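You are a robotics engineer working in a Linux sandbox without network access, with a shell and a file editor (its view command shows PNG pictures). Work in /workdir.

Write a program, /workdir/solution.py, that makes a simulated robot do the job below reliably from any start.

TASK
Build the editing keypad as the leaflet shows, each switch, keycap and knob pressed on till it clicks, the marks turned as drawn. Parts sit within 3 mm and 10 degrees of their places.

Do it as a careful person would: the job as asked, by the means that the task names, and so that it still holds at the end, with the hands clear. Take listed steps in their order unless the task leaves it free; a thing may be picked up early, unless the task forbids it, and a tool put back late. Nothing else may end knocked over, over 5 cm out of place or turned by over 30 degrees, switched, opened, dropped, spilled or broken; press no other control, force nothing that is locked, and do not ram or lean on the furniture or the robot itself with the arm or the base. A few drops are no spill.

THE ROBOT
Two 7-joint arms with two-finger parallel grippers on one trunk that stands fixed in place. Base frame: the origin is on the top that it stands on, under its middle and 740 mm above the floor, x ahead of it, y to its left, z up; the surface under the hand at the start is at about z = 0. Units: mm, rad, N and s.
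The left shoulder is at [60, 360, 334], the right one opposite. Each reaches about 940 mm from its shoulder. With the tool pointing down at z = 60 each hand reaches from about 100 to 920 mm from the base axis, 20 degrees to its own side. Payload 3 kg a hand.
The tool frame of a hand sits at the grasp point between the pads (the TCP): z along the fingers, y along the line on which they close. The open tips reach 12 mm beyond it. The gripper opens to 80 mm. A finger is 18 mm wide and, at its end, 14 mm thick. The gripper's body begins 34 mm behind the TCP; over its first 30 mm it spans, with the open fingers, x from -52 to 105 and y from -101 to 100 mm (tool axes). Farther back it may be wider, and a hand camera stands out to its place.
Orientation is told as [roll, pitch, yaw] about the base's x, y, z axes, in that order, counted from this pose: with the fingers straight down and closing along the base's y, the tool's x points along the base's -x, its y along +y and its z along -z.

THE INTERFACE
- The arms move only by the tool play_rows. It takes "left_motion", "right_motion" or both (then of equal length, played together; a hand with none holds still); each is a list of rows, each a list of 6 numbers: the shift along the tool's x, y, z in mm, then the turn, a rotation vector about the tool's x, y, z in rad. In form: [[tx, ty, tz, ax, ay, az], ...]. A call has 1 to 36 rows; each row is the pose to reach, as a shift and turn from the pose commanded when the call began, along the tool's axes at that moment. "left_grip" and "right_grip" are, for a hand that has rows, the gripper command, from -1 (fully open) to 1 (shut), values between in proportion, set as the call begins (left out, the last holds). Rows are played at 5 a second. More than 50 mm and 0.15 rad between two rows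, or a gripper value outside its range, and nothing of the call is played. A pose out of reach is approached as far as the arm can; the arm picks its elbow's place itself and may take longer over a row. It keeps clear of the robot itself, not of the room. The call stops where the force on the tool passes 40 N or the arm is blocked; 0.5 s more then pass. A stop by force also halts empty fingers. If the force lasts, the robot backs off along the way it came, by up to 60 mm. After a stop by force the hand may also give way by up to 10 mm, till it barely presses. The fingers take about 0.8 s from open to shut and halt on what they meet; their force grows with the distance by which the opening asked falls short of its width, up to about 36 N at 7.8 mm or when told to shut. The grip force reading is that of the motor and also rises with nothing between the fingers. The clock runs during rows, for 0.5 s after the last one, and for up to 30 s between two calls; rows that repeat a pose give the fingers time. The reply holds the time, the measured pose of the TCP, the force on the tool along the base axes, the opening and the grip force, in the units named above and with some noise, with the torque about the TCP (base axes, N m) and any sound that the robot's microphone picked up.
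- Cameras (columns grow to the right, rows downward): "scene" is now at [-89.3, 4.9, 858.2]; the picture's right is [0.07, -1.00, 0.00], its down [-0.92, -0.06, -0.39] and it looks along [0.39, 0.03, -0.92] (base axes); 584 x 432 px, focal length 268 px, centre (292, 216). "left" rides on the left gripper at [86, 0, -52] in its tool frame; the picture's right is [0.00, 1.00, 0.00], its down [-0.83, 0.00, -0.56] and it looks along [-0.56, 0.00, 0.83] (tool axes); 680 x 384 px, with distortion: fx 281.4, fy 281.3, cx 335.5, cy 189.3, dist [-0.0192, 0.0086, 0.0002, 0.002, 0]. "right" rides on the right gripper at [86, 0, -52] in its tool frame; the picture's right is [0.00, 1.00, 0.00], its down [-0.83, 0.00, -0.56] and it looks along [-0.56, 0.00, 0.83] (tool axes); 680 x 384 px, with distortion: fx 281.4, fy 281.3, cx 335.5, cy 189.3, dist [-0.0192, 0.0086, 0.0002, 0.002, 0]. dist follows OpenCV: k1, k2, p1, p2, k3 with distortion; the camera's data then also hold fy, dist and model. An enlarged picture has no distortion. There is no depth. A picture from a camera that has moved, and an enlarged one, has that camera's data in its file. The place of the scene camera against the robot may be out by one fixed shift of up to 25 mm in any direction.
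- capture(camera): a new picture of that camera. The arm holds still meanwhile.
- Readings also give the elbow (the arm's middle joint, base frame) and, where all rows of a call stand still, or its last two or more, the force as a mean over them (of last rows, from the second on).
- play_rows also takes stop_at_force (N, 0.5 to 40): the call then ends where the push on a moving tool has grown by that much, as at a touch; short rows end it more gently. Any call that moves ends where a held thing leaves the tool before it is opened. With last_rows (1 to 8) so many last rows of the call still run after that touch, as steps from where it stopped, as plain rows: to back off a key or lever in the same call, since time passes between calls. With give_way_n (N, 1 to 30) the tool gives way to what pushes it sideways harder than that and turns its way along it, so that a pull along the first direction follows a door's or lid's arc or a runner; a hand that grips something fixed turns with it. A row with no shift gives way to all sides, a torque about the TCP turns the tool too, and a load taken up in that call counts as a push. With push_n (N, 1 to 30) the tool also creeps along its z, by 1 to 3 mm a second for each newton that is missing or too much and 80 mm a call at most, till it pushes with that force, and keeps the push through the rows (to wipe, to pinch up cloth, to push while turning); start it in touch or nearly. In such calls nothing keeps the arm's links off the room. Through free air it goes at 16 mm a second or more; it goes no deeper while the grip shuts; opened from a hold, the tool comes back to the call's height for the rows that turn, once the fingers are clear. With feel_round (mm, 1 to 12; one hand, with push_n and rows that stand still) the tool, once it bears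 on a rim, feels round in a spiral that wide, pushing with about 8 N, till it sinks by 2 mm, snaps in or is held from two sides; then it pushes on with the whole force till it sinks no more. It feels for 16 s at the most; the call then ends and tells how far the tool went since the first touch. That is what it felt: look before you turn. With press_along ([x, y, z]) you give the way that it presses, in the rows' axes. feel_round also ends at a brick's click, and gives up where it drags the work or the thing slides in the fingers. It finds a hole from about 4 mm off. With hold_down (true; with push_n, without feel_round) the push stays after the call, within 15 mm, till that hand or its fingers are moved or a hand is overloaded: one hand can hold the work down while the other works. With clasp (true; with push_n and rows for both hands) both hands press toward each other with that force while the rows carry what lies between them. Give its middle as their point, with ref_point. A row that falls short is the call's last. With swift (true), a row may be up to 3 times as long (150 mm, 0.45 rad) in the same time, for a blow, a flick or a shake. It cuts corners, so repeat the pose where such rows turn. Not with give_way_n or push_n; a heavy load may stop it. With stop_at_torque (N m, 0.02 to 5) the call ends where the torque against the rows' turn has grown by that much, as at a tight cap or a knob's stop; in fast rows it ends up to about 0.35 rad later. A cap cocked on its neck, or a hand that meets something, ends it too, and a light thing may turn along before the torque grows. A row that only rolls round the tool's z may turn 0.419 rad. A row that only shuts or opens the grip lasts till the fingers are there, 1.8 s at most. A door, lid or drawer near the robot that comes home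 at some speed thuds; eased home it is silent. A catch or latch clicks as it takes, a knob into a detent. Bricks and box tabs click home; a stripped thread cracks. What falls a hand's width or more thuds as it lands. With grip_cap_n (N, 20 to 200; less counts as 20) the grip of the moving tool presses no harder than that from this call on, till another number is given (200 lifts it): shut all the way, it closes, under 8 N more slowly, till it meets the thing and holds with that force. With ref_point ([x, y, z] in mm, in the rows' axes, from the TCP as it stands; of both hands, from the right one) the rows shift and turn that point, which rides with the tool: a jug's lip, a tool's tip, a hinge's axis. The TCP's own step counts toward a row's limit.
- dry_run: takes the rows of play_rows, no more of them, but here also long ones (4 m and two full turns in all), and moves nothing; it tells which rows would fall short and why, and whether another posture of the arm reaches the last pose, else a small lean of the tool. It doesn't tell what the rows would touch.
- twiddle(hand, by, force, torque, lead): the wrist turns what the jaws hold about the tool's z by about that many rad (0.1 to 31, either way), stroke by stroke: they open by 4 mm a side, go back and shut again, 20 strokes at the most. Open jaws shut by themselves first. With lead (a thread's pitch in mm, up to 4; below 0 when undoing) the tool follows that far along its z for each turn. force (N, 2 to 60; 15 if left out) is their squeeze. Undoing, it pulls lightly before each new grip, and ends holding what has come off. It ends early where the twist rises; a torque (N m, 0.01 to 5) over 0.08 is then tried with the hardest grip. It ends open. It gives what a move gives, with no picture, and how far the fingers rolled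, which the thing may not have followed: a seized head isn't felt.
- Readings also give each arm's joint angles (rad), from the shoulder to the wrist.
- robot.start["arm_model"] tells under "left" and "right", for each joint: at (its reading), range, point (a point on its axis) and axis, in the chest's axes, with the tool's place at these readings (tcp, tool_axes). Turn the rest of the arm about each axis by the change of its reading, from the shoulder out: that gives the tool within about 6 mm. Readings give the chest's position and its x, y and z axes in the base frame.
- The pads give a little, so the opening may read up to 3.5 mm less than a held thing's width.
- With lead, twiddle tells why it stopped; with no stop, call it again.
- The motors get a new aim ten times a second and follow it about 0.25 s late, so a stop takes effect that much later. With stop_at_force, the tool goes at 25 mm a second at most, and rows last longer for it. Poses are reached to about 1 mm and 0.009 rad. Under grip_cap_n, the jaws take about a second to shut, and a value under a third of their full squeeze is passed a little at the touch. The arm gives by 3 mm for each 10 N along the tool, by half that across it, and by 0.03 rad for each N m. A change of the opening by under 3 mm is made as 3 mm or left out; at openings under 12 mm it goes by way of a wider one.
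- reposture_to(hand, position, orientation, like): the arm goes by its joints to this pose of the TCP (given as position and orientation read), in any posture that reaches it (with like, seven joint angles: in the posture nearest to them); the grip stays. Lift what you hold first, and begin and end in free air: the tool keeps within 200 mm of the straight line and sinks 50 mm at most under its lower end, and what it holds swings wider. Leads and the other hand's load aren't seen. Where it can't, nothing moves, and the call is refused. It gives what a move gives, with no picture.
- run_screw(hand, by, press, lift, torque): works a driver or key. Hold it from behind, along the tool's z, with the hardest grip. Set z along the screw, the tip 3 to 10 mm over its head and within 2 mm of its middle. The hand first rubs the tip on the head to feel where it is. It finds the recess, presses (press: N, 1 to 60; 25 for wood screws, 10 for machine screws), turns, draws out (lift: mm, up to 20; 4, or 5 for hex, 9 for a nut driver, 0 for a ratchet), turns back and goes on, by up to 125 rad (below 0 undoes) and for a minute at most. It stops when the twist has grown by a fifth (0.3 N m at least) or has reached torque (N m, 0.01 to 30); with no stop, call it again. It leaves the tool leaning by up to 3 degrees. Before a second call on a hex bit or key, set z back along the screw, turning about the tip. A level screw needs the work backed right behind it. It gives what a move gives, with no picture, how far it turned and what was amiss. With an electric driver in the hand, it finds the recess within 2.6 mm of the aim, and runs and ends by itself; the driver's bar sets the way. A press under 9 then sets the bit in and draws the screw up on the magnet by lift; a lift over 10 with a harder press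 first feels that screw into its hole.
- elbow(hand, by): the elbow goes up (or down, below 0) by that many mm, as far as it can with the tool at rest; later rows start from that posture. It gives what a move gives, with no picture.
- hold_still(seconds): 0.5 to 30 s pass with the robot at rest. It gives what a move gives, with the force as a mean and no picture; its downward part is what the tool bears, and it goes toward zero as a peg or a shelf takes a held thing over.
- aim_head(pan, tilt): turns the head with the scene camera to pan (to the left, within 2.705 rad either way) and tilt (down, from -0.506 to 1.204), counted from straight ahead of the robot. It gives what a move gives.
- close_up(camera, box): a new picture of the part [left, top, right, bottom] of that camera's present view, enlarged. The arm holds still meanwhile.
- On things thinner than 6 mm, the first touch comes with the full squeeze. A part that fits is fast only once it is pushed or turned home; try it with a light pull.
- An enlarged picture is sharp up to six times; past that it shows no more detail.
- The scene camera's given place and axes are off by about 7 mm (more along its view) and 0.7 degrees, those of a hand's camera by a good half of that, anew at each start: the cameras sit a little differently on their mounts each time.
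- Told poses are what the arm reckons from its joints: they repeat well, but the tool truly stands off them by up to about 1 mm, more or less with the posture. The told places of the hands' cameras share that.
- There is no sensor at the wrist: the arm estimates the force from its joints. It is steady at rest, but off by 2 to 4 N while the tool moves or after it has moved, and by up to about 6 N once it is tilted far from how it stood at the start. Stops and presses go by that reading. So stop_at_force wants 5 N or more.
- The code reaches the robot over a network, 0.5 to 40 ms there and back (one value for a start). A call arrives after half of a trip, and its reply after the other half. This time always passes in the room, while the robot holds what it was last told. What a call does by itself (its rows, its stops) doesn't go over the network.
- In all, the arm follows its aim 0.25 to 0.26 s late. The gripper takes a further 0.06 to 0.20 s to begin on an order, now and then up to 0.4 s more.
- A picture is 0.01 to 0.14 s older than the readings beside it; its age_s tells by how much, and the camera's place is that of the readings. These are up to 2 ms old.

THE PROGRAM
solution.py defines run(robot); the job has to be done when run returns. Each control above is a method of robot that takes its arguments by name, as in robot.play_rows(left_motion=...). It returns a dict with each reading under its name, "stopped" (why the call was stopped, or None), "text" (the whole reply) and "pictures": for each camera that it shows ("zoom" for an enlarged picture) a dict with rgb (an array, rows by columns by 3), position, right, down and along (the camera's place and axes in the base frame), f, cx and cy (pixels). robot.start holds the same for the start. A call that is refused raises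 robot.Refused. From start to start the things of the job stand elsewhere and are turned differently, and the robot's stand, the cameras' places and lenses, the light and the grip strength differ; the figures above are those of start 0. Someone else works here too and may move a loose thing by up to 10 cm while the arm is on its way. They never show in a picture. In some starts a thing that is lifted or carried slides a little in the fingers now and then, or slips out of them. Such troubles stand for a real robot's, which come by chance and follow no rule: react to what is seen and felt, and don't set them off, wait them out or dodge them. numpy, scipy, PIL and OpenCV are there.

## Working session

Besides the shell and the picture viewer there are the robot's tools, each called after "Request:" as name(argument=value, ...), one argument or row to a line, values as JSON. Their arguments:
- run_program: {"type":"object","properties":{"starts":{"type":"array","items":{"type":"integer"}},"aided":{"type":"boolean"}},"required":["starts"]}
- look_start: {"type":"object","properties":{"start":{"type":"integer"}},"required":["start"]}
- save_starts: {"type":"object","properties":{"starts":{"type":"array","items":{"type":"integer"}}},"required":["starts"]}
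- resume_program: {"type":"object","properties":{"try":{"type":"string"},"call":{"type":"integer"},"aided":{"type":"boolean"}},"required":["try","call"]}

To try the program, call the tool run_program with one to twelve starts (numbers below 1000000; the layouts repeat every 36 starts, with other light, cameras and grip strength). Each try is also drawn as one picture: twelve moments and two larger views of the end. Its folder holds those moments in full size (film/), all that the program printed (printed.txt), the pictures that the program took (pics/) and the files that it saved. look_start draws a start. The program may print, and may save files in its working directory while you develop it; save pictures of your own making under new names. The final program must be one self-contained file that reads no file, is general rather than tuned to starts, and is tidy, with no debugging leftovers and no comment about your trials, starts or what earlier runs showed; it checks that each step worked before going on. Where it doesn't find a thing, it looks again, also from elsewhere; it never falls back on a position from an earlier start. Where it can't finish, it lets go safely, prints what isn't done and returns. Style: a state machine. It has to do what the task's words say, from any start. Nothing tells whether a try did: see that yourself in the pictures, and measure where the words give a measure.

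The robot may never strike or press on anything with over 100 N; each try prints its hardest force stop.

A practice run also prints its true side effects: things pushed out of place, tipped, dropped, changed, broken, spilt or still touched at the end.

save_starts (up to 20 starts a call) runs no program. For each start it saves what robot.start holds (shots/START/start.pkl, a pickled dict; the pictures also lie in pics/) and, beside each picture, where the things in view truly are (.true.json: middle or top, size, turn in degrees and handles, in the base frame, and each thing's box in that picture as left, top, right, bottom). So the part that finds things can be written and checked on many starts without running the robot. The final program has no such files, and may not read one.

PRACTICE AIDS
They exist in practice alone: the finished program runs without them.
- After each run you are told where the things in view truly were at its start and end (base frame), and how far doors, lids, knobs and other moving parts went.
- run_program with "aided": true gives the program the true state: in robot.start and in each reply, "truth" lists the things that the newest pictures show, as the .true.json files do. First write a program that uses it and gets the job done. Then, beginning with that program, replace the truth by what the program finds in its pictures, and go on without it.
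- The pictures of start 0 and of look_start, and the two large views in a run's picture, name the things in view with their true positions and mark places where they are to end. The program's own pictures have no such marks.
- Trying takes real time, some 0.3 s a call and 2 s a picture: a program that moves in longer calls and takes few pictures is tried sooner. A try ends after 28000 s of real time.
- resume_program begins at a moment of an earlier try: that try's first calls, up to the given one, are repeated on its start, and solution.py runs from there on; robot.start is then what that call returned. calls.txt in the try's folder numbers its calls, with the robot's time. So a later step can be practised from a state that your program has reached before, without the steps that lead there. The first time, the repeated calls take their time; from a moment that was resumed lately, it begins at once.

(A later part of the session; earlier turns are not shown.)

```bash
cd /workdir; wc -l src/*.py; cat src/80_builder.py
```

```text
   137 src/10_geometry.py
   118 src/20_kit.py
   176 src/30_vision.py
   250 src/40_finding.py
    92 src/45_fallen.py
   284 src/50_arms.py
   230 src/60_bench.py
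   252 src/70_plans.py
   203 src/75_crew.py
   446 src/80_builder.py
  2188 total


# ---------------------------------------------------------------- the state machine

IN_HAND = np.array([1.5, 1.5, 1.0, 0.015, 0.015, 0.05])
# For the first and the later searches: the faintest suspect that is followed up, and the poorest fit that is believed.
STANDARDS = ((0.15, 0.61), (0.08, 0.54), (0.04, 0.47))
PATIENCE = 40  # how many plans in a row may fail to fill a slot


class Builder(Crew):
    """Each state does one step, checks it, and returns the next state."""

    def __init__(self, robot):
        super().__init__(robot)
        self.job, self.fresh, self.clue = None, [], (HIDDEN_ZONE, False)
        self.plans, self.searches, self.surveys, self.fumbles = 0, 0, 0, 0

    def run(self):
        state, after_errors = self.clear_view, [self.recover] * 3 + [self.finish, None]
        while state:
            log(state.__name__, max(arm.time for arm in self.arms))  #DBG
            if max(arm.time for arm in self.arms) > TIME_CAP and state == self.choose: state = self.finish  #DBG
            try:
                state = state()
            except (self.robot.Refused, ArithmeticError, ValueError) as error:
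                print(f"The step {state.__name__} broke off: {error}")
                print(__import__("traceback").format_exc())  #DBG
                state = after_errors.pop(0)
        undone = [slot.name for slot in self.bench.empty_slots()]
        print("Not done: " + ", ".join(undone) if undone else "The keypad is built.")

    def setback(self, at, state):
        self.planner.setbacks.append(at)
        return state

    # ---- getting to know the bench

    def clear_view(self):
        """Draws the hands back over the leaflet's top and parks them out of the scene camera's way,
        the left one clear of the wall beside the table."""
        left, right = self.arms
        self.plans += 1
        if not all(arm.draw_back(LEAFLET_HEIGHT + TIPS + 17) for arm in self.arms):
            return self.clear_view if self.plans < 4 else None
        self.plans = 0
        right.reposture(right.park)
        self.robot.aim_head(pan=0.0, tilt=1.2)
        self.bench.right_edge = find_edge(self.scene())
        left.park[1] = min(left.park[1], self.bench.right_edge + TABLE_WIDTH - 75)
        left.reposture(left.park)
        return self.find_case

    def find_case(self):
        """Finds the case with the scene camera and then with a hand's, and learns from it how both sit."""
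        self.use(None)
        self.plans += 1
        bench, whole, shape = self.bench, self.scene(), case_shape(self.bench.slots)
        bench.leaflet = find_leaflet(whole) or bench.leaflet
        for guess in guess_case(whole, np.array([280.0, 60.0]), (220, 360)):
            bench.case, box = guess, zoom_box(whole, guess(at_height(CASE_RIM, PLATE_Z)), 15)
            before = fit_case(self.scene(box), shape, [guess], 20.0)
            if (before or self.plans > 1) and self.look_at_case():
                break
        else:
            return self.find_case if self.plans < 4 else self.finish
        self.use(None)
        close = self.scene(box)
        after = before and fit_case(close, shape, [before], 20.0)
        fixed = after and apart(before, after) < 2 and calibrate([(close, after)], shape, bench.case, SCENE_LEEWAY)
        if not fixed or np.linalg.norm(fixed[0][:3]) > 50:
            return self.find_case if self.plans < 4 else self.survey
        self.scene_fix = fixed[0]
        whole = self.scene()
        bench.right_edge, leaflet = find_edge(whole), find_leaflet(whole)
        if leaflet:
            bench.leaflet, bench.leaflet_margin = leaflet, 9.0
        log("    scene", bench.right_edge, self.scene_fix[:3], np.degrees(self.scene_fix[3:]), "leaflet", leaflet and (leaflet.p, float(np.degrees(leaflet.yaw))))  #DBG
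        return self.survey

    def survey(self):
        """Looks the whole table over, and forgets what was thought to be there or to be out of reach."""
        self.bench.parts, self.bench.daring = [], 2.0 * self.surveys
        self.surveys, self.searches = self.surveys + 1, 0
        self.calibrate_hands()
        self.scan_table()
        for planner in self.planners.values():
            planner.setbacks.clear()
        return self.choose

    def search(self):
        """Looks for the missing parts. One that turns out to sit in its slot only needs a push."""
        bench, known = self.bench, list(self.bench.parts)
        self.searches = 0 if self.hunt(*self.clue, *STANDARDS[self.searches]) else self.searches + 1
        self.clue = (self.clue[0], False)
        self.fresh = [part for part in bench.parts if part not in known]
        for part, slot in itertools.product(self.fresh, bench.empty_slots()):
            if bench.sits_in(part, slot):
                bench.parts.remove(part)
                for arm in self.arms_for(part.middle):
                    for goal in self.planners[arm].over_slot(slot, bench.case):
                        if self.use(arm) and self.go(goal):
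                            self.job = Job(part, Grip(goal, part.kind.width), goal, slot)
                            return self.push_home
        return self.choose

    # ---- planning

    def in_reach(self, slots, case, margin=0.0):
        """Whether some hand gets at each of these slots of a case at this pose."""
        return all(any(planner.over_slot(slot, case, margin) for planner in self.planners.values()) for slot in slots)

    def steps_left(self, part, pose):
        """How many shifts a part at this pose needs before it can be fitted: none if a hand can take it straight
        to its slot, one if a hand can take it squarely at all, else two."""
        moved, planners = Part(part.kind, pose, part.score), self.planners.values()
        if not moved.standing or not any(any(planner.takes(moved, part)) for planner in planners):
            return 2
        return 0 if any(any(planner.placings(moved, self.bench.empty_slots(), part)) for planner in planners) else 1

    def drawback(self, part, bound=3):
        """A function that tells how bad it is to leave a part at a pose; with `bound` steps left, it won't do."""
        @functools.lru_cache(None)
        def standing_at(x, y, yaw):
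            steps = self.steps_left(part, Pose.flat(x, y, 0, yaw))
            return 6 * steps if steps < bound else np.inf

        return lambda pose: standing_at(*pose.p[:2].round(), round(pose.yaw, 1)) if pose.R[2, 2] > 0.98 else 0

    def shifts(self, parts, cases=(), to_fit=False):
        """The choices of moving one of these parts to a free spot; if that is `to_fit` it, to a better one."""
        for part in parts:
            drawback = self.drawback(part, max(1, self.steps_left(part, part.pose)) if to_fit else 3)
            yield functools.partial(Planner.shifting, part=part, spots=self.bench.free_spots(part, cases),
                                    drawback=drawback)

    def slides(self, places):
        """The choices of sliding the case to one of these places that is in reach, or of clearing its way."""
        bench = self.bench
        for margin in (20, 5):
            targets = (case for case in places if self.in_reach(bench.empty_slots(), case, margin))
            for target in sorted(itertools.islice(targets, 10), key=lambda case: len(bench.in_the_way(case))):
                if bench.in_the_way(target):
                    yield from self.shifts(bench.in_the_way(target), [target])
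                else:
                    yield functools.partial(Planner.sliding, target=target)

    def clearings(self, part):
        """The choices that make room for a hand at a part: moving other parts aside, or else the case."""
        def leaves_room(case, points):
            return min(clearances(points, [(KEYPAD_BODY, case)])) > 0

        bench, planners = self.bench, self.planners.values()
        ways = (sweep(grip.at, grip.gape, True) for grip in part_grips(part)
                if any(planner.reaches(grip.at) for planner in planners) and bench.hand_room(grip.at, grip.gape) > 0)
        ways = [points[points[:, 2] < 66] for points in ways if bench.fixed_room(points) > 0]
        log("    stuck", part.kind.name, part.middle, len(ways))  #DBG
        blockers = [bench.blockers(points, part) for points in ways if leaves_room(bench.case, points)]
        yield from self.shifts(min(filter(None, blockers), key=len, default=[]))
        if part.bottom < 3 and len(blockers) < 0.7 * len(ways):
            ways = ways[::len(ways) // 12 + 1]
            yield from self.slides([case for case in bench.case_places()
                                    if all(leaves_room(case, points) for points in ways)])

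    def choices(self):
        """What could be done next, the most pressing first, each as a function that gives a planner's jobs."""
        bench = self.bench
        fallen = [part for part in bench.parts if not part.standing]
        slots = [slot for slot in bench.next_slots() if self.in_reach([slot], bench.case)
                 and all(np.linalg.norm(part.middle - bench.middle_of(slot)) > 36 for part in fallen)]
        wanted = [part for part in bench.parts if part.standing and any(slot.kind is part.kind for slot in slots)]
        nudges = [functools.partial(Planner.nudging, part=part) for part in fallen if part.bottom > 3]
        yield from nudges if self.fumbles > 1 else []
        yield from self.shifts(fallen + bench.neighbours(fallen))
        yield from nudges
        if not self.in_reach(bench.empty_slots(), bench.case):
            yield from self.slides(list(bench.case_places()))
        yield functools.partial(Planner.fitting, parts=wanted, slots=slots)
        yield from self.shifts(wanted, to_fit=True)
        yield from self.shifts(bench.neighbours(wanted))
        for part in fallen + wanted:
            yield from self.clearings(part)

    def choose(self):
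        """Picks the next job and the arm for it."""
        bench = self.bench
        self.plans += 1
        if not bench.empty_slots() or self.plans > PATIENCE:
            return self.finish
        if bench.missing() and self.searches < len(STANDARDS) and all(part.standing for part in bench.parts):
            return self.search
        for choice in self.choices():
            costs = {arm: job.cost + 0.7 * (arm is not self.arm) for arm in self.arms_for(bench.case.p)
                     for job in itertools.islice(choice(self.planners[arm]), 1)}
            for arm in sorted(costs, key=costs.get):
                self.job = self.use(arm) and self.planner.first_possible(choice(self.planner))
                if self.job:
                    log("  JOB", arm.side, self.job.part.kind.name if self.job.part else "case", self.job.grip.at, "->", self.job.slot and self.job.slot.name, self.job.goal, len(self.job.way))  #DBG
                    return (self.approach if self.job.grip.width else self.nudge) if self.job.part else self.slide
        return self.survey if self.surveys < 4 else self.finish

    # ---- moving things

    def lower(self, at):
        """Brings the fingers gently down to a stance; tells whether they got there, or nearly."""
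        arm = self.arm
        if arm.move(backed(at, 24), step=15) and arm.creep(at, (10, 0), (1.2, 1.2, 0.5)):
            return True
        nearly = arm.pose.p[2] - at[2] <= 2
        if nearly:
            arm.move(at_level(arm.at, arm.pose.p[2] + 0.7))
        return nearly

    def close_on(self, grip):
        """Lowers the fingers round a thing and shuts them; tells whether they hold it."""
        arm = self.arm
        if not self.lower(grip.at):
            return False
        arm.grip(0)
        log("    gripped", arm.pose.p[2] - grip.at[2], arm.width)  #DBG
        rode_up = arm.pose.p[2] - grip.at[2] > 3.5
        return arm.holding and 0.65 * grip.width < arm.width < grip.opening - 3 and not rode_up

    def release(self, height=CARRY):
        self.arm.grip(self.job.grip.opening)
        self.arm.rise(height)

    def slide(self):
        """Takes the case by its shafts and slides it over the table."""
        arm, job, before = self.arm, self.job, self.bench.case
        there = arm.move(*job.way, rest=1, opening=job.grip.gape) and self.measure_case(arm.look())
        if there and apart(before, self.bench.case) > 3:
            return self.choose
        if there and self.close_on(job.grip):
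            arm.move(raised(arm.at, 1.5))
            arm.move(raised(job.goal, 1.5), rest=1, step=5, stop_at_force=18)
            arm.touch_down(job.goal[2] + 0.5)
            moved = arm.pose @ pose_of(job.grip.at).inverse() @ before
            self.bench.case = Pose.flat(*moved.p[:2], before.p[2], moved.yaw)
        self.release(90)
        self.look_at_case()
        for each in self.arms:
            each.calibrated = False
        self.calibrate_hands()
        return self.setback(job.grip.at, self.choose)

    def nudge(self):
        """Pushes a part that the fingers get no hold of out of its corner."""
        arm, job, self.fumbles = self.arm, self.job, 0
        if arm.move(*job.way, rest=1, opening=0) and self.lower(job.grip.at):
            arm.move(at_level(job.goal, arm.at[2]), step=4, stop_at_force=10)
            log("    nudged", arm.pose.p - job.goal[:3])  #DBG
        arm.rise()
        return self.lose

    def approach(self):
        """Goes over the part and looks whether it is still there."""
        arm, job, bench, part, planned = self.arm, self.job, self.bench, self.job.part, self.job.grip.at
        if not arm.move(*job.way, rest=1, opening=job.grip.gape):
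            return self.setback(job.grip.at, self.choose)
        found = part.standing and bench.recognise(arm.look([part.middle], 32), part)
        if found and not found.standing:
            return self.choose
        if found:
            log("    seen", found.pose.p - part.pose.p, found.score)  #DBG
            job.follow(found)
        elif part.standing and part not in self.fresh:
            log("    not there")  #DBG
            return self.lose
        for at in (job.grip.at, planned):
            if apart(pose_of(at), pose_of(job.grip.at), 10) < 2 and not arm.trouble([at]):
                job.grip.at = at
                if bench.room(at, job.grip.gape, job.part) > -1:
                    return self.take
        return self.setback(planned, self.choose)

    def take(self):
        arm, job = self.arm, self.job
        if not self.close_on(job.grip):
            self.fumbles += 1
            self.release()
            return self.lose
        self.fumbles = 0
        job.held = arm.pose.inverse() @ job.part.pose
        job.held.p[1] = job.grip.holding(job.part.pose).p[1]
        self.bench.forget(job.part)
        return self.carry

    def lose(self):
        """The part isn't where it was thought to be, and the ones next to it may have been moved as well."""
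        for part in [self.job.part] + self.bench.neighbours([self.job.part]):
            self.bench.forget(part)
        self.clue = (self.job.part.middle, True)
        return self.setback(self.job.grip.at, self.choose)

    def carry(self):
        arm, job = self.arm, self.job
        if arm.rise(hover(arm.at)[2]) and (job.slot and arm.slouches or not self.planner.way(job.goal)):
            self.go_ready()
        if arm.stopped or not self.go(job.goal, step=25) or not arm.holding:
            return self.mishap
        return self.aim if job.slot else self.set_down

    def mishap(self):
        """The part has left the fingers, or can't be brought to its goal."""
        arm, job = self.arm, self.job
        arm.move(arm.at, rest=2)
        log("    MISHAP", arm.width, arm.pose.p)  #DBG
        if not arm.holding:
            self.clue = (arm.pose.p * (1, 1, 0), False)
            arm.move(at_level(arm.at, max(100, arm.at[2])))
            return self.choose
        self.planner.setbacks.append(job.goal)
        job.slot, job.tries = None, job.tries + 1
        if job.tries > 9:
            job.goal = at_level(arm.at, job.grip.at[2])
            return self.set_down
        spots, drawback = self.bench.free_spots(job.part), self.drawback(job.part)
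        goals = self.planner.landings(job.part, job.held, job.grip.opening, job.goal[4], spots, drawback)
        job.goal = next((goal for goal in goals if self.planner.way(goal)), job.grip.at)
        return self.setback(job.goal, self.carry) if job.goal is job.grip.at else self.carry

    def set_down(self):
        """Lowers the part till it touches, lets go and looks how it stands."""
        arm, job = self.arm, self.job
        if arm.creep(job.goal, (6,), 3.0):
            arm.touch_down(job.goal[2] - 0.3)
        if arm.pose.p[2] > job.goal[2] + 9 and job.tries < 9:
            return self.mishap
        middle = (arm.pose @ job.held)(job.part.kind.middle)
        self.release()
        self.fresh = self.bench.note(arm.look([middle], 32), middle, (40, 40))
        self.clue = self.clue if self.fresh else (middle, True)
        log("    set down", middle, [(part.kind.name, part.pose.p) for part in self.fresh])  #DBG
        return self.choose

    # ---- fitting a part

    def aim(self):
        """Measures how the part sits in the fingers and where its slot is, and brings the two together."""
        arm, job, slot, kind = self.arm, self.job, self.job.slot, self.job.slot.kind
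        view = arm.look([arm.pose(job.held.p) + 6 * UP], 15)
        pose, edges = fit([view], kind.shape, view.tool @ job.held, IN_HAND, (2.5, 1.2, 0.6, 0.5))
        held = view.tool.inverse() @ pose
        log("    held", held.p - job.held.p, np.degrees(job.held.step_to(held)[3:]), agreement(edges, pose, kind is not KNOB), agreement(edges, pose, False), held.p)  #DBG
        if likeness(kind, pose, edges) < 0.67 or pose.tilt > 0.08 or abs(held.p[0]) > 4:
            return self.mishap
        view = arm.look()
        view.screens.append((kind.body, pose))
        if not (self.measure_case(view) or job.case_seen):
            job.case_seen = self.look_at_case()
            return self.carry if job.case_seen and arm.holding else self.mishap
        case, job.case_seen, job.tries = self.bench.case, False, job.tries + 1
        yaw = arm.pose.yaw + wrap(case.yaw - (pose if kind.period else arm.pose).yaw, kind.period or np.pi)
        job.goal = stance(case((*slot.home.p[:2], slot.rim)) - tool_pose((0, 0, 0), yaw)(held.p), yaw)
        if job.tries > 5 or self.bench.room(job.goal, job.grip.opening) < -0.5 or arm.trouble([job.goal]):
            return self.mishap
        if apart(pose_of(hover(job.goal)), arm.pose) > 15:
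            return self.carry
        job.held = held
        if not arm.move(raised(job.goal, 9), step=15):
            return self.mishap
        arm.creep(job.goal, (6, 4, 2), (0.45, 0.45, 1.0), held.p)
        return self.press if arm.holding and arm.pose.p[2] < job.goal[2] + 4 else self.mishap

    def press(self):
        """Sets the part on its slot with a light touch, rubs it into the opening if need be, and pushes.
        The fingers meet the plate before a switch is home, so that is only started here."""
        arm, job, slot = self.arm, self.job, self.job.slot
        rim, partly = job.goal[2], slot.kind is SWITCH
        depth = min(2.6, job.held.p[2] - TIPS - 0.6) if partly else slot.rim - slot.home.p[2] + 1.5

        def entered():
            return arm.clicked or arm.pose.p[2] < rim - depth

        arm.clicked = False
        arm.touch_down(rim - 5)
        log("    touch", rim - arm.pose.p[2], arm.clicked, depth)  #DBG
        for radius, force in ((0, 22), (1.2, 25), (2.3, 28), (3.4, 31)):
            if (radius or partly) and arm.holding and not entered():
                arm.circle(min(rim - min(depth + 2, 4), arm.pose.p[2] - 1), radius)
                log("    circle", rim - arm.pose.p[2], arm.clicked, arm.force, arm.pose.p[:2] - job.goal[:2])  #DBG
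            if not partly and arm.holding and not entered() and arm.pose.p[2] < rim - 1.1:
                arm.touch_down(rim - depth - 0.55 * force, force)
                log("    push", rim - arm.pose.p[2], arm.clicked, arm.force)  #DBG
        if not entered():
            job.tries += 1
            return self.aim if arm.rise(hover(job.goal)[2]) and arm.holding else self.mishap
        job.goal[:2] = arm.pose.p[:2]
        if not arm.clicked:
            arm.move(at_level(job.goal, arm.pose.p[2] + 0.6))
        self.release(CARRY if arm.clicked else rim + slot.kind.top - slot.kind.tips + 2)
        return self.check if arm.clicked else self.push_home

    def push_home(self):
        """Pushes on top of the part with the shut fingers till it clicks."""
        arm, job, slot = self.arm, self.job, self.job.slot
        home = self.bench.case.p[2] + slot.home.p[2] + slot.kind.top + TIPS
        arm.clicked = False
        arm.move(at_level(job.goal, home + 6), step=15)
        arm.grip(0)
        for force in (22, 32):
            if not arm.clicked:
                arm.touch_down(home - 14, force)
                log("    home", arm.pose.p[2] - home, arm.clicked, arm.force)  #DBG
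                level = arm.pose.p[2]
                arm.rise(home + 3)
        arm.move(at_level(arm.at, CARRY + 10), rest=1, opening=job.grip.opening)
        if arm.clicked or level < home + 0.7:
            return self.check
        self.clue = (self.bench.middle_of(slot), True)
        return self.choose

    def check(self):
        """Looks whether the part sits in its slot as the leaflet shows. In doubt, it finds the case anew
        and looks from other sides."""
        bench, slot = self.bench, self.job.slot
        slot.filled = True
        if not bench.shows(self.arm.look([bench.middle_of(slot)], 20), slot):
            views = self.views_of(bench.middle_of(slot), 85, 20, 3) if self.look_at_case() else []
            slot.filled, self.clue = any(bench.shows(view, slot) for view in views), (bench.middle_of(slot), True)
        if slot.filled:
            self.plans, self.surveys, bench.daring = 0, 1, 0.0
        return self.choose

    # ---- stopping

    def recover(self):
        """Takes up the work afresh after a step has broken off."""
        self.finish()
        return self.survey if self.surveys else self.clear_view

    def finish(self):
        """Puts down whatever is still held and takes the hands away."""
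        arm = self.arm
        if arm and arm.holding:
            if self.job.part:
                self.go(self.job.grip.at)
            arm.touch_down(self.job.grip.at[2])
            self.release()
        self.use(None)
        return None


def run(robot):
    Builder(robot).run()
```

```bash
cd /workdir; cat src/20_kit.py src/60_bench.py
```

```text
# ---------------------------------------------------------------- the kit

DARKER, LIGHTER, TEALER, ANY = np.full(3, -0.58), np.full(3, 0.58), np.array([-0.95, -0.2, -0.2]), np.zeros(3)


class Shape:
    """What a camera sees of a thing: convex solids; flat marks, each a counter-clockwise outline with
    the way the colour changes on entering it (`contrast` is that for the solids); and covers, solids that
    only hide what lies behind them. A shape that is `turned` looks the same from all round its z axis."""

    def __init__(self, solids=(), marks=(), covers=(), spacing=0.5, contrast=ANY, turned=False):
        self.solids, self.marks, self.covers = list(solids), list(marks), list(covers)
        self.spacing, self.contrast, self.turned = spacing, contrast, turned


class Kind:
    """A kind of part: its shape, the turn after which it looks the same, and the colours of body and mark."""

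    def __init__(self, name, group, shape, period, colours):
        self.name, self.group, self.shape, self.period = name, group, shape, period
        self.colours = np.array(colours, float)
        self.face, self.top, self.width, self.tips = SIZES[group]
        self.points, self.middle = np.vstack([solid.points for solid in shape.solids]), self.top / 2 * UP
        self.blank = shape if group == "switch" else Shape(shape.solids, [UNDERSIDES[group]], turned=shape.turned)
        self.body = prism(square(self.width / 2) if period else disc(self.width / 2, 16), 0, self.top)


# Heights over the underside of a part's marked face and its top, its width, and where the finger tips hold it.
SIZES = {"switch": (12.0, 15.7, 15.7, 3.3), "keycap": (10.8, 10.8, 18.3, 0.8), "knob": (17.8, 17.8, 22.4, 4.0)}
UNDERSIDES = {"keycap": (at_height(square(2.2)[::-1], 0), DARKER), "knob": (at_height(disc(3.2, 12)[::-1], 0), DARKER)}
WHITE, INK = (255, 255, 255), (45, 43, 43)


def keycap(name, colours, quarters, *marks):
    skirt = rounded(9.15, 1.2)
    body = Solid((skirt, 0), (skirt, 3.35), (rounded(7.6, 1.8), 10), (rounded(6.8, 1.3), 10.5))
    contrast = LIGHTER if colours[1] is WHITE else DARKER
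    shape = Shape([body], [(at_height(np.array(mark, float), 10.8), contrast) for mark in marks])
    return Kind(name + " keycap", "keycap", shape, quarters * QUARTER, colours)


ARROWS = [np.array([(x, -3.22), (x + 4.93, 0), (x, 3.22)]) for x in (-4.93, 0)]
PLUS = [np.array([(4.45, -1.14), (4.45, 1.14), (1.14, 1.14)]) @ turn((0, 0, k * QUARTER))[:2, :2].T for k in range(4)]
# The keycaps in the leaflet's order, with their marks as drawn when the shafts are on the right.
KEYCAPS = [
    keycap("white", ((226, 228, 227), INK), 4, *[-arrow for arrow in ARROWS]),
    keycap("green", ((76, 148, 91), WHITE), 4, [(-3.2, -4.3), (4.5, 0), (-3.2, 4.3)]),
    keycap("yellow", ((231, 197, 72), INK), 2, rectangle(1, 3.35, -3.85, 3.85), rectangle(-3.35, -1, -3.85, 3.85)),
    keycap("black", ((52, 54, 56), WHITE), 1, square(3.43)),
    keycap("purple", ((116, 86, 157), WHITE), 4, *ARROWS),
    keycap("red", ((180, 62, 60), WHITE), 1, disc(3.93)),
    keycap("blue", ((60, 108, 183), WHITE), 1, np.vstack(PLUS)),
    keycap("pink", ((229, 150, 174), INK), 2, rectangle(-4.4, 4.4, -1.12, 1.12)),
    keycap("orange", ((218, 126, 61), INK), 1, disc(4.55, 4)),
]
SWITCH = Kind("switch", "switch", Shape(
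    [Solid((rounded(5.4, 0.4), 0), (rounded(6.9, 0.5), 1.75), (rounded(6.9, 0.5), 5.22)),
     Solid(*[(rounded(half, 0.7), z) for half, z in ((7.85, 5.22), (7.85, 6.25), (7.04, 10.3), (5.67, 11.9))]),
     prism(rectangle(-2.03, 2.03, -0.66, 0.66), 11.9, 15.7), prism(rectangle(-0.66, 0.66, -2.03, 2.03), 11.9, 15.7)],
    [(at_height(square(3.44), 11.95), TEALER)]), QUARTER, ((190, 200, 201), (40, 135, 128)))
KNOB = Kind("knob", "knob", Shape(
    [Solid((disc(10.55), 0), (disc(11.1), 1.5), (disc(11.1), 16), (disc(10.15), 17.8))], contrast=DARKER, turned=True),
    None, ((45, 47, 52), (45, 47, 52)))
KINDS = [SWITCH, KNOB] + KEYCAPS

# The case's frame lies on the table under its middle, x toward the shafts, y toward the longer row.
CASE_HALF = np.array([94.8, 52.4])
PLATE_Z, SHAFT_Z, SOCKET_PITCH = 24.0, 38.0, 25.0
SOCKETS = np.array([(-71.75 + SOCKET_PITCH * i, y) for y, count in ((21, 5), (-23, 4)) for i in range(count)], float)
SHAFTS = np.array([(67.25, 21), (67.25, -23)])
SOCKET_HALF = 7.13
CASE_RIM = rectangle(-CASE_HALF[0], CASE_HALF[0], -CASE_HALF[1], CASE_HALF[1])
CASE_BODY = prism(CASE_RIM, 0, PLATE_Z)
KEYPAD_BODY = prism(CASE_RIM * 1.04, 0, 45)  # with room for all that goes on the case
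CASE_WALLS = [prism(np.vstack([square(0.2) + CASE_RIM[k - end] for end in (0, 1)]), 0, PLATE_Z) for k in range(4)]
CASE_DETAILS = [prism(outline, PLATE_Z - 0.5, PLATE_Z) for outline in (
    *(square(SOCKET_HALF) + spot for spot in SOCKETS),
    *(square(2.5) + screw for screw in rectangle(-89, 89, -46.5, 46.5)),
    rectangle(-76, -37, -47, -40.5))]  # the maker's name
SHAFT_BODIES = [Solid((disc(6.2, 8) + spot, PLATE_Z), (disc(3.2, 8) + spot, SHAFT_Z)) for spot in SHAFTS]


class Slot:
    """The place of one part on the case. `rim` and `seat` are the heights of the part's underside
    when it first meets what it goes on, and when it has clicked home."""

    def __init__(self, name, kind, spot, rim, seat):
        self.name, self.kind, self.rim, self.home = name, kind, rim, Pose((*spot, seat))
        half = kind.width / 2 - 0.3
        self.cover = Solid((square(half) + spot, PLATE_Z), (square(half - 1.5) + spot, seat + kind.face - 0.6))
        self.filled = False


def make_slots():
    """The leaflet's steps: all switches, then all keycaps, then the knobs."""
    return ([Slot(f"switch {i + 1}", SWITCH, spot, PLATE_Z, 19.15) for i, spot in enumerate(SOCKETS)]
            + [Slot(kind.name, kind, spot, 34.9, 31.2) for kind, spot in zip(KEYCAPS, SOCKETS)]
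            + [Slot(f"knob {i + 1}", KNOB, spot, SHAFT_Z, 26.2) for i, spot in enumerate(SHAFTS)])


def case_shape(slots):
    """The case with the parts that are on it so far."""
    marks = [(at_height(CASE_RIM, PLATE_Z), ANY)]
    for spot, switch, cap in zip(SOCKETS, slots, slots[len(SOCKETS):]):
        top = cap if cap.filled else switch
        if top.filled:
            marks += [(top.home(outline), contrast) for outline, contrast in top.kind.shape.marks]
        else:
            marks.append((at_height(square(SOCKET_HALF) + spot, PLATE_Z), DARKER))
    return Shape([], marks, [slot.cover for slot in slots if slot.filled], spacing=1.2)


# The leaflet's frame lies on the table at the middle of its foot, x toward its back, where the wall is.
LEAFLET_HALF, LEAFLET_LEAN, LEAFLET_DEPTH, LEAFLET_HEIGHT = 210.0, 152.0, 192.0, 265.0
LEAFLET_RIM = np.array([(0, 1, 0), (0, -1, 0), (1, -1, 1), (1, 1, 1)]) * (LEAFLET_LEAN, LEAFLET_HALF, LEAFLET_HEIGHT)
LEAFLET = Shape([], [(LEAFLET_RIM, LIGHTER)], spacing=8.0)
LEAFLET_BODY = Solid((rectangle(0, LEAFLET_DEPTH + 30, -LEAFLET_HALF, LEAFLET_HALF), 0),
                     (rectangle(LEAFLET_LEAN, LEAFLET_DEPTH + 30, -LEAFLET_HALF, LEAFLET_HALF), LEAFLET_HEIGHT))


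# ---------------------------------------------------------------- the bench

ARM_FOOT = prism(np.vstack([disc(75), rectangle(-155, 9, -96, 96)]), -1, SHOULDER_Z)
MAST = prism(np.vstack([disc(52), rectangle(-150, 0, -45, 45)]), -1, 800)  # with the strip of table behind it
# The robot keeps its hands out of a barrel round the base of each arm: heights, and the radius at each.
KEEP_OUT = (15, 33, 70, 130), (78, 94, 95, 89)


def clearances(points, things):
    """By how much the points clear each of these low (solid, pose) pairs."""
    low = points[points[:, 2] < 66]
    for body, pose in things:
        near = low[np.linalg.norm(low - pose(body.middle), axis=1) < body.radius + 3]
        yield body.gap(pose.inverse()(near)) - 0.7 if len(near) else np.inf


class Bench:
    """What is known of the things on the table, and how much room they leave."""

    def __init__(self, shoulders):
        self.slots, self.parts, self.case, self.leaflet = make_slots(), [], None, None
        self.feet = [(ARM_FOOT, np.r_[shoulder, 0]) for shoulder in shoulders] + [(MAST, np.zeros(3))]
        self.posts = [(shoulder, 320.0) for shoulder in shoulders] + [(np.zeros(2), 220.0)]  # and a handy distance
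        self.barrels = [shoulder + (6.5, -6 * np.sign(shoulder[1])) for shoulder in shoulders]
        self.leaflet_margin, self.right_edge = 45.0, TABLE_AREA[0, 1]
        self.daring = 0.0  # how much nearer than usual a hand may go to the barrels, and twice that to the leaflet

    @property
    def wall(self):
        return self.leaflet.p[0] + LEAFLET_DEPTH if self.leaflet else TABLE_AREA[1, 0]

    def keypad(self):
        """The case and all that is on it, as (solid, pose) pairs."""
        return ([(body, self.case) for body in (CASE_BODY, *SHAFT_BODIES)]
                + [(slot.kind.body, self.case @ slot.home) for slot in self.slots if slot.filled])

    def screens(self):
        return self.keypad() + [(LEAFLET_BODY, self.leaflet)] * bool(self.leaflet)

    def solids(self):
        """All known things, as (solid, pose) pairs; the case itself comes first."""
        return self.screens() + [(part.kind.body, part.pose) for part in self.parts]

    def ceilings(self, points):
        """How high the underside of a part can rest at each of these places: on the keypad, a part or the table."""
        on_keypad = CASE_BODY.gaps(self.case.inverse()(at_height(points[:, :2], 1))) < 8
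        on_part = np.any([np.linalg.norm((points - part.middle)[:, :2], axis=1) < 16 for part in self.parts], 0)
        return np.select([on_keypad, on_part], [46, 22], 3)

    def vacant(self, points):
        """Those of the points that could be the middle of a part."""
        gaps = [solid.gaps(pose.inverse()(points)) for solid, pose in self.solids() if solid not in SHAFT_BODIES]
        return points[np.min(gaps + [points[:, 2] - 2.5, self.ceilings(points) + 13 - points[:, 2]], 0) > 1.5]

    def candidates(self, views, centre):
        """For each missing sort of part, the one near `centre` that fits these close views best."""
        middles = self.vacant(centre + grid((-9, -9, -9), (9, 9, 9), 1))
        kinds = {kind.group: kind for kind in self.missing()}.values()
        return [find_fallen(views, centre, middles, kind) for kind in kinds if len(middles)]

    def supports(self, part):
        """Whether there is something under a part that it can rest on."""
        return self.on_table(part.middle)[0] and -2.5 < part.bottom < self.ceilings(part.middle[None])[0]

    def middle_of(self, slot):
        return (self.case @ slot.home)(slot.kind.middle)

    def sits_in(self, part, slot):
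        off = np.abs(part.pose.p - self.case(slot.home.p))
        return part.kind is slot.kind and part.pose.R[2, 2] > 0.98 and np.all(off < (6, 6, 2))

    def shows(self, view, slot):
        """Whether a view shows the part of a slot in its place, with its mark turned the right way."""
        marks, home = slot.kind.shape.marks, self.case @ slot.home
        pose, edges = fit([view], Shape([], marks) if marks else slot.kind.shape, home,
                          np.array([2, 2, 0.05, 1e-5, 1e-5, 0.1]), (4, 2, 1, 0.5))
        log("    after", home.step_to(pose)[:3], float(np.degrees(home.step_to(pose)[5])), agreement(edges, pose, bool(marks)))  #DBG
        return agreement(edges, pose, bool(marks)) > 0.6 and apart(home, pose, 20) < 5

    def oddness(self, view, centre, half, slack):
        eye = self.case.inverse()(view.camera.p)
        walls = [wall for wall in CASE_WALLS if (eye - wall.middle)[:2] @ wall.middle[:2] > 0]
        known = self.solids()[1:] + [(detail, self.case) for detail in walls + CASE_DETAILS]
        return Oddness(view, centre, half, known, slack)

    def suspects(self, view, centre, half, slack=2.0):
        """(strength, point) wherever the view shows what may be an unknown part, on the table or on the case."""
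        points = at_height(grid(centre[:2] - half, centre[:2] + half, 4), 8)
        points = points[self.on_table(points)]
        points[CASE_BODY.gaps(self.case.inverse()(points)) < 0, 2] += PLATE_Z + 2
        points = points[~view.hidden(points, [(CASE_BODY, self.case)])]
        strengths, found = self.oddness(view, np.r_[centre[:2], 8], np.add(half, 25), slack).at(points), []
        while len(points) and strengths.max() > 0.03:
            found.append((strengths.max(), points[strengths.argmax()]))
            strengths[np.linalg.norm(points - found[-1][1], axis=1) < 25] = 0
        return found + self.covered(view)

    def covered(self, view):
        """(strength, point) at each socket where the view fails to show the hole, or the mark of what sits in it."""
        shape = case_shape(self.slots)
        case = view.inside(view.project(self.case.p)) and fit_case(view, shape, [self.case], 2.0, 0.005)
        if not case:
            return []
        edges = Edges(view, shape, case)
        edges.measure(case, 0.8)
        marks = [edges.marked & edges.in_view & np.all(np.abs(edges.points[:, :2] - spot) < 10, 1) for spot in SOCKETS]
        return [(0.7 - edges.support(case, mark), case(edges.points[mark].mean(0) + 6 * UP))
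                for mark in marks if mark.sum() > 11]

    def add(self, found):
        """Takes in new sightings. They replace what was known at their places, and of the same keycap."""
        def outdates(new, old):
            return np.linalg.norm(old.middle - new.middle) < 14 or new.kind is old.kind and new.kind in KEYCAPS

        self.parts = found + [old for old in self.parts if not any(outdates(new, old) for new in found)]

    def forget(self, part):
        self.parts = [other for other in self.parts if other is not part]

    def note(self, view, centre, half):
        """Takes in the standing parts that a view shows within `half` of `centre`, and returns them."""
        found = [part for part in find_parts(view, centre, half) if self.on_table(part.pose.p)[0]
                 and not view.hidden(part.pose([(0, 0, part.kind.face)]), self.screens() + view.screens, 3.0)[0]]
        self.add(found)
        return found

    def recognise(self, view, part):
        """A standing part as a view shows it now, or None if it is gone."""
        found = [new for new in self.note(view, part.middle, (45, 45))
                 if new.kind is part.kind and np.linalg.norm(new.middle - part.middle) < 14]
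        if not found:
            pose, edges = fit([view], part.kind.shape, part.pose, reaches=(2.5, 1.2, 0.6, 0.5))
            new = Part(part.kind, pose, likeness(part.kind, pose, edges))
            found = [oriented(new, [view])] if borne_out(new, view) else []
            self.add(found)
        return found[0] if found else None

    def on_table(self, points):
        """Which of the points lie over the table, and not over the robot."""
        points = np.reshape(points, (-1, 3))[:, :2]
        low, high = (TABLE_AREA[0, 0], self.right_edge + 20), (self.wall - 20, self.right_edge + TABLE_WIDTH - 60)
        return np.all([np.all((points > low) & (points < high), 1)]
                      + [foot.gaps(at_height(points, 9) - place) > 5 for foot, place in self.feet], 0)

    def fixed_room(self, points):
        """By how much the points clear the table, the robot, the leaflet and the walls behind and to the left."""
        gaps = [points[:, 2].min(), self.right_edge + TABLE_WIDTH + 50 - points[:, 1].max()]
        gaps += [foot.gap(points - place) for foot, place in self.feet]
        radii = np.interp(points[:, 2], *KEEP_OUT) - self.daring
        gaps += [(np.linalg.norm(points[:, :2] - barrel, axis=1) - radii).min() for barrel in self.barrels]
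        if self.leaflet:
            gaps.append(LEAFLET_BODY.gap(self.leaflet.inverse()(points)) - self.leaflet_margin + 2 * self.daring)
            gaps.append(self.wall - points[:, 0].max() - self.leaflet_margin)
        return min(gaps)

    def hand_room(self, at, opening):
        """By how much the hand in a stance clears the fixed things."""
        return self.fixed_room(pose_of(at)(hand_points(opening)))

    def room(self, at, opening, spare=None):
        """By how much the hand clears everything in a stance and on its way down to it. With a part to `spare`,
        that doesn't count, and there has to be nothing else between the fingers."""
        gap = self.hand_room(at, opening)
        if gap < -1:
            return gap
        return self.clearance(sweep(at, opening, bool(spare)), spare)

    def clearance(self, points, spare):
        """By how much the points clear everything but the part to `spare`."""
        things = self.keypad() + [(part.kind.body, part.pose) for part in self.parts if part is not spare]
        return min(self.fixed_room(points), *clearances(points, things))

    def blockers(self, points, spare):
        """The loose parts, but for one to `spare`, that any of these points would meet."""
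        others = [part for part in self.parts if part is not spare]
        gaps = clearances(points, [(part.kind.body, part.pose) for part in others])
        return [part for part, gap in zip(others, gaps) if gap < 0]

    def free_spots(self, spare, cases=()):
        """Places for a part; first those with plenty of room round them and in easy reach of both arms.
        `cases` are further poses of the case to keep away from."""
        spots = grid((180, -340), (440, 480), 10)
        gaps = [(np.linalg.norm(spots - post, axis=1) - handy) / 4 for post, handy in self.posts]
        gaps.append(8 - np.maximum(np.abs(spots[:, 1] - 20) - 280, 0) / 8)
        gaps += [np.linalg.norm(spots - part.middle[:2], axis=1) - 48 for part in self.parts + [spare]]
        gaps += [CASE_BODY.gaps(case.inverse()(at_height(spots, 1))) - 60 for case in (self.case, *cases)]
        if self.leaflet:
            gaps.append(LEAFLET_BODY.gaps(self.leaflet.inverse()(at_height(spots, 1))) - 85)
        merit = np.minimum(np.min(gaps, 0), 8) - 0.02 * np.linalg.norm(spots - spare.middle[:2], axis=1)
        chosen = []
        while len(chosen) < 24 and len(spots):
            chosen.append(spots[merit.argmax()])
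            others = np.linalg.norm(spots - chosen[-1], axis=1) > 55
            spots, merit = spots[others], merit[others]
        return chosen

    def neighbours(self, parts):
        return [other for other in self.parts
                if other not in parts and any(np.linalg.norm(other.middle - part.middle) < 45 for part in parts)]

    def case_places(self):
        """Other poses on the table that the case could be slid to, the least different first."""
        steps = grid((-90, -90, -0.45), (90, 90, 0.45), (15, 15, 0.15))
        for x, y, yaw in sorted(steps, key=lambda step: np.linalg.norm(step * (1, 1, 100)))[1:]:
            case = Pose.flat(*self.case.p + (x, y, 0), self.case.yaw + yaw)
            if self.fixed_room(case(at_height(grid(-CASE_HALF, CASE_HALF, 20), PLATE_Z))) > 10:
                yield case

    def in_the_way(self, case):
        """The loose parts that the case would meet on its way to this pose."""
        step = self.case.step_to(case)
        poses = [self.case.nudged(share * step) for share in (0.25, 0.5, 0.75, 1)]
        middles = np.reshape([part.middle for part in self.parts], (-1, 3))
        now, *later = (CASE_BODY.gaps(pose.inverse()(middles)) for pose in [self.case] + poses)
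        return list(itertools.compress(self.parts, np.min(later, 0) < np.minimum(now - 1, 20)))

    def empty_slots(self):
        return [slot for slot in self.slots if not slot.filled]

    def next_slots(self):
        """The empty slots of the first step of the leaflet that isn't done."""
        empty = self.empty_slots()
        return [slot for slot in empty if slot.kind.group == empty[0].kind.group]

    def missing(self):
        """The kinds of the parts that are needed and not known, one entry for each such part."""
        needed = collections.Counter(slot.kind for slot in self.empty_slots())
        return list((needed - collections.Counter(part.kind for part in self.parts)).elements())
```

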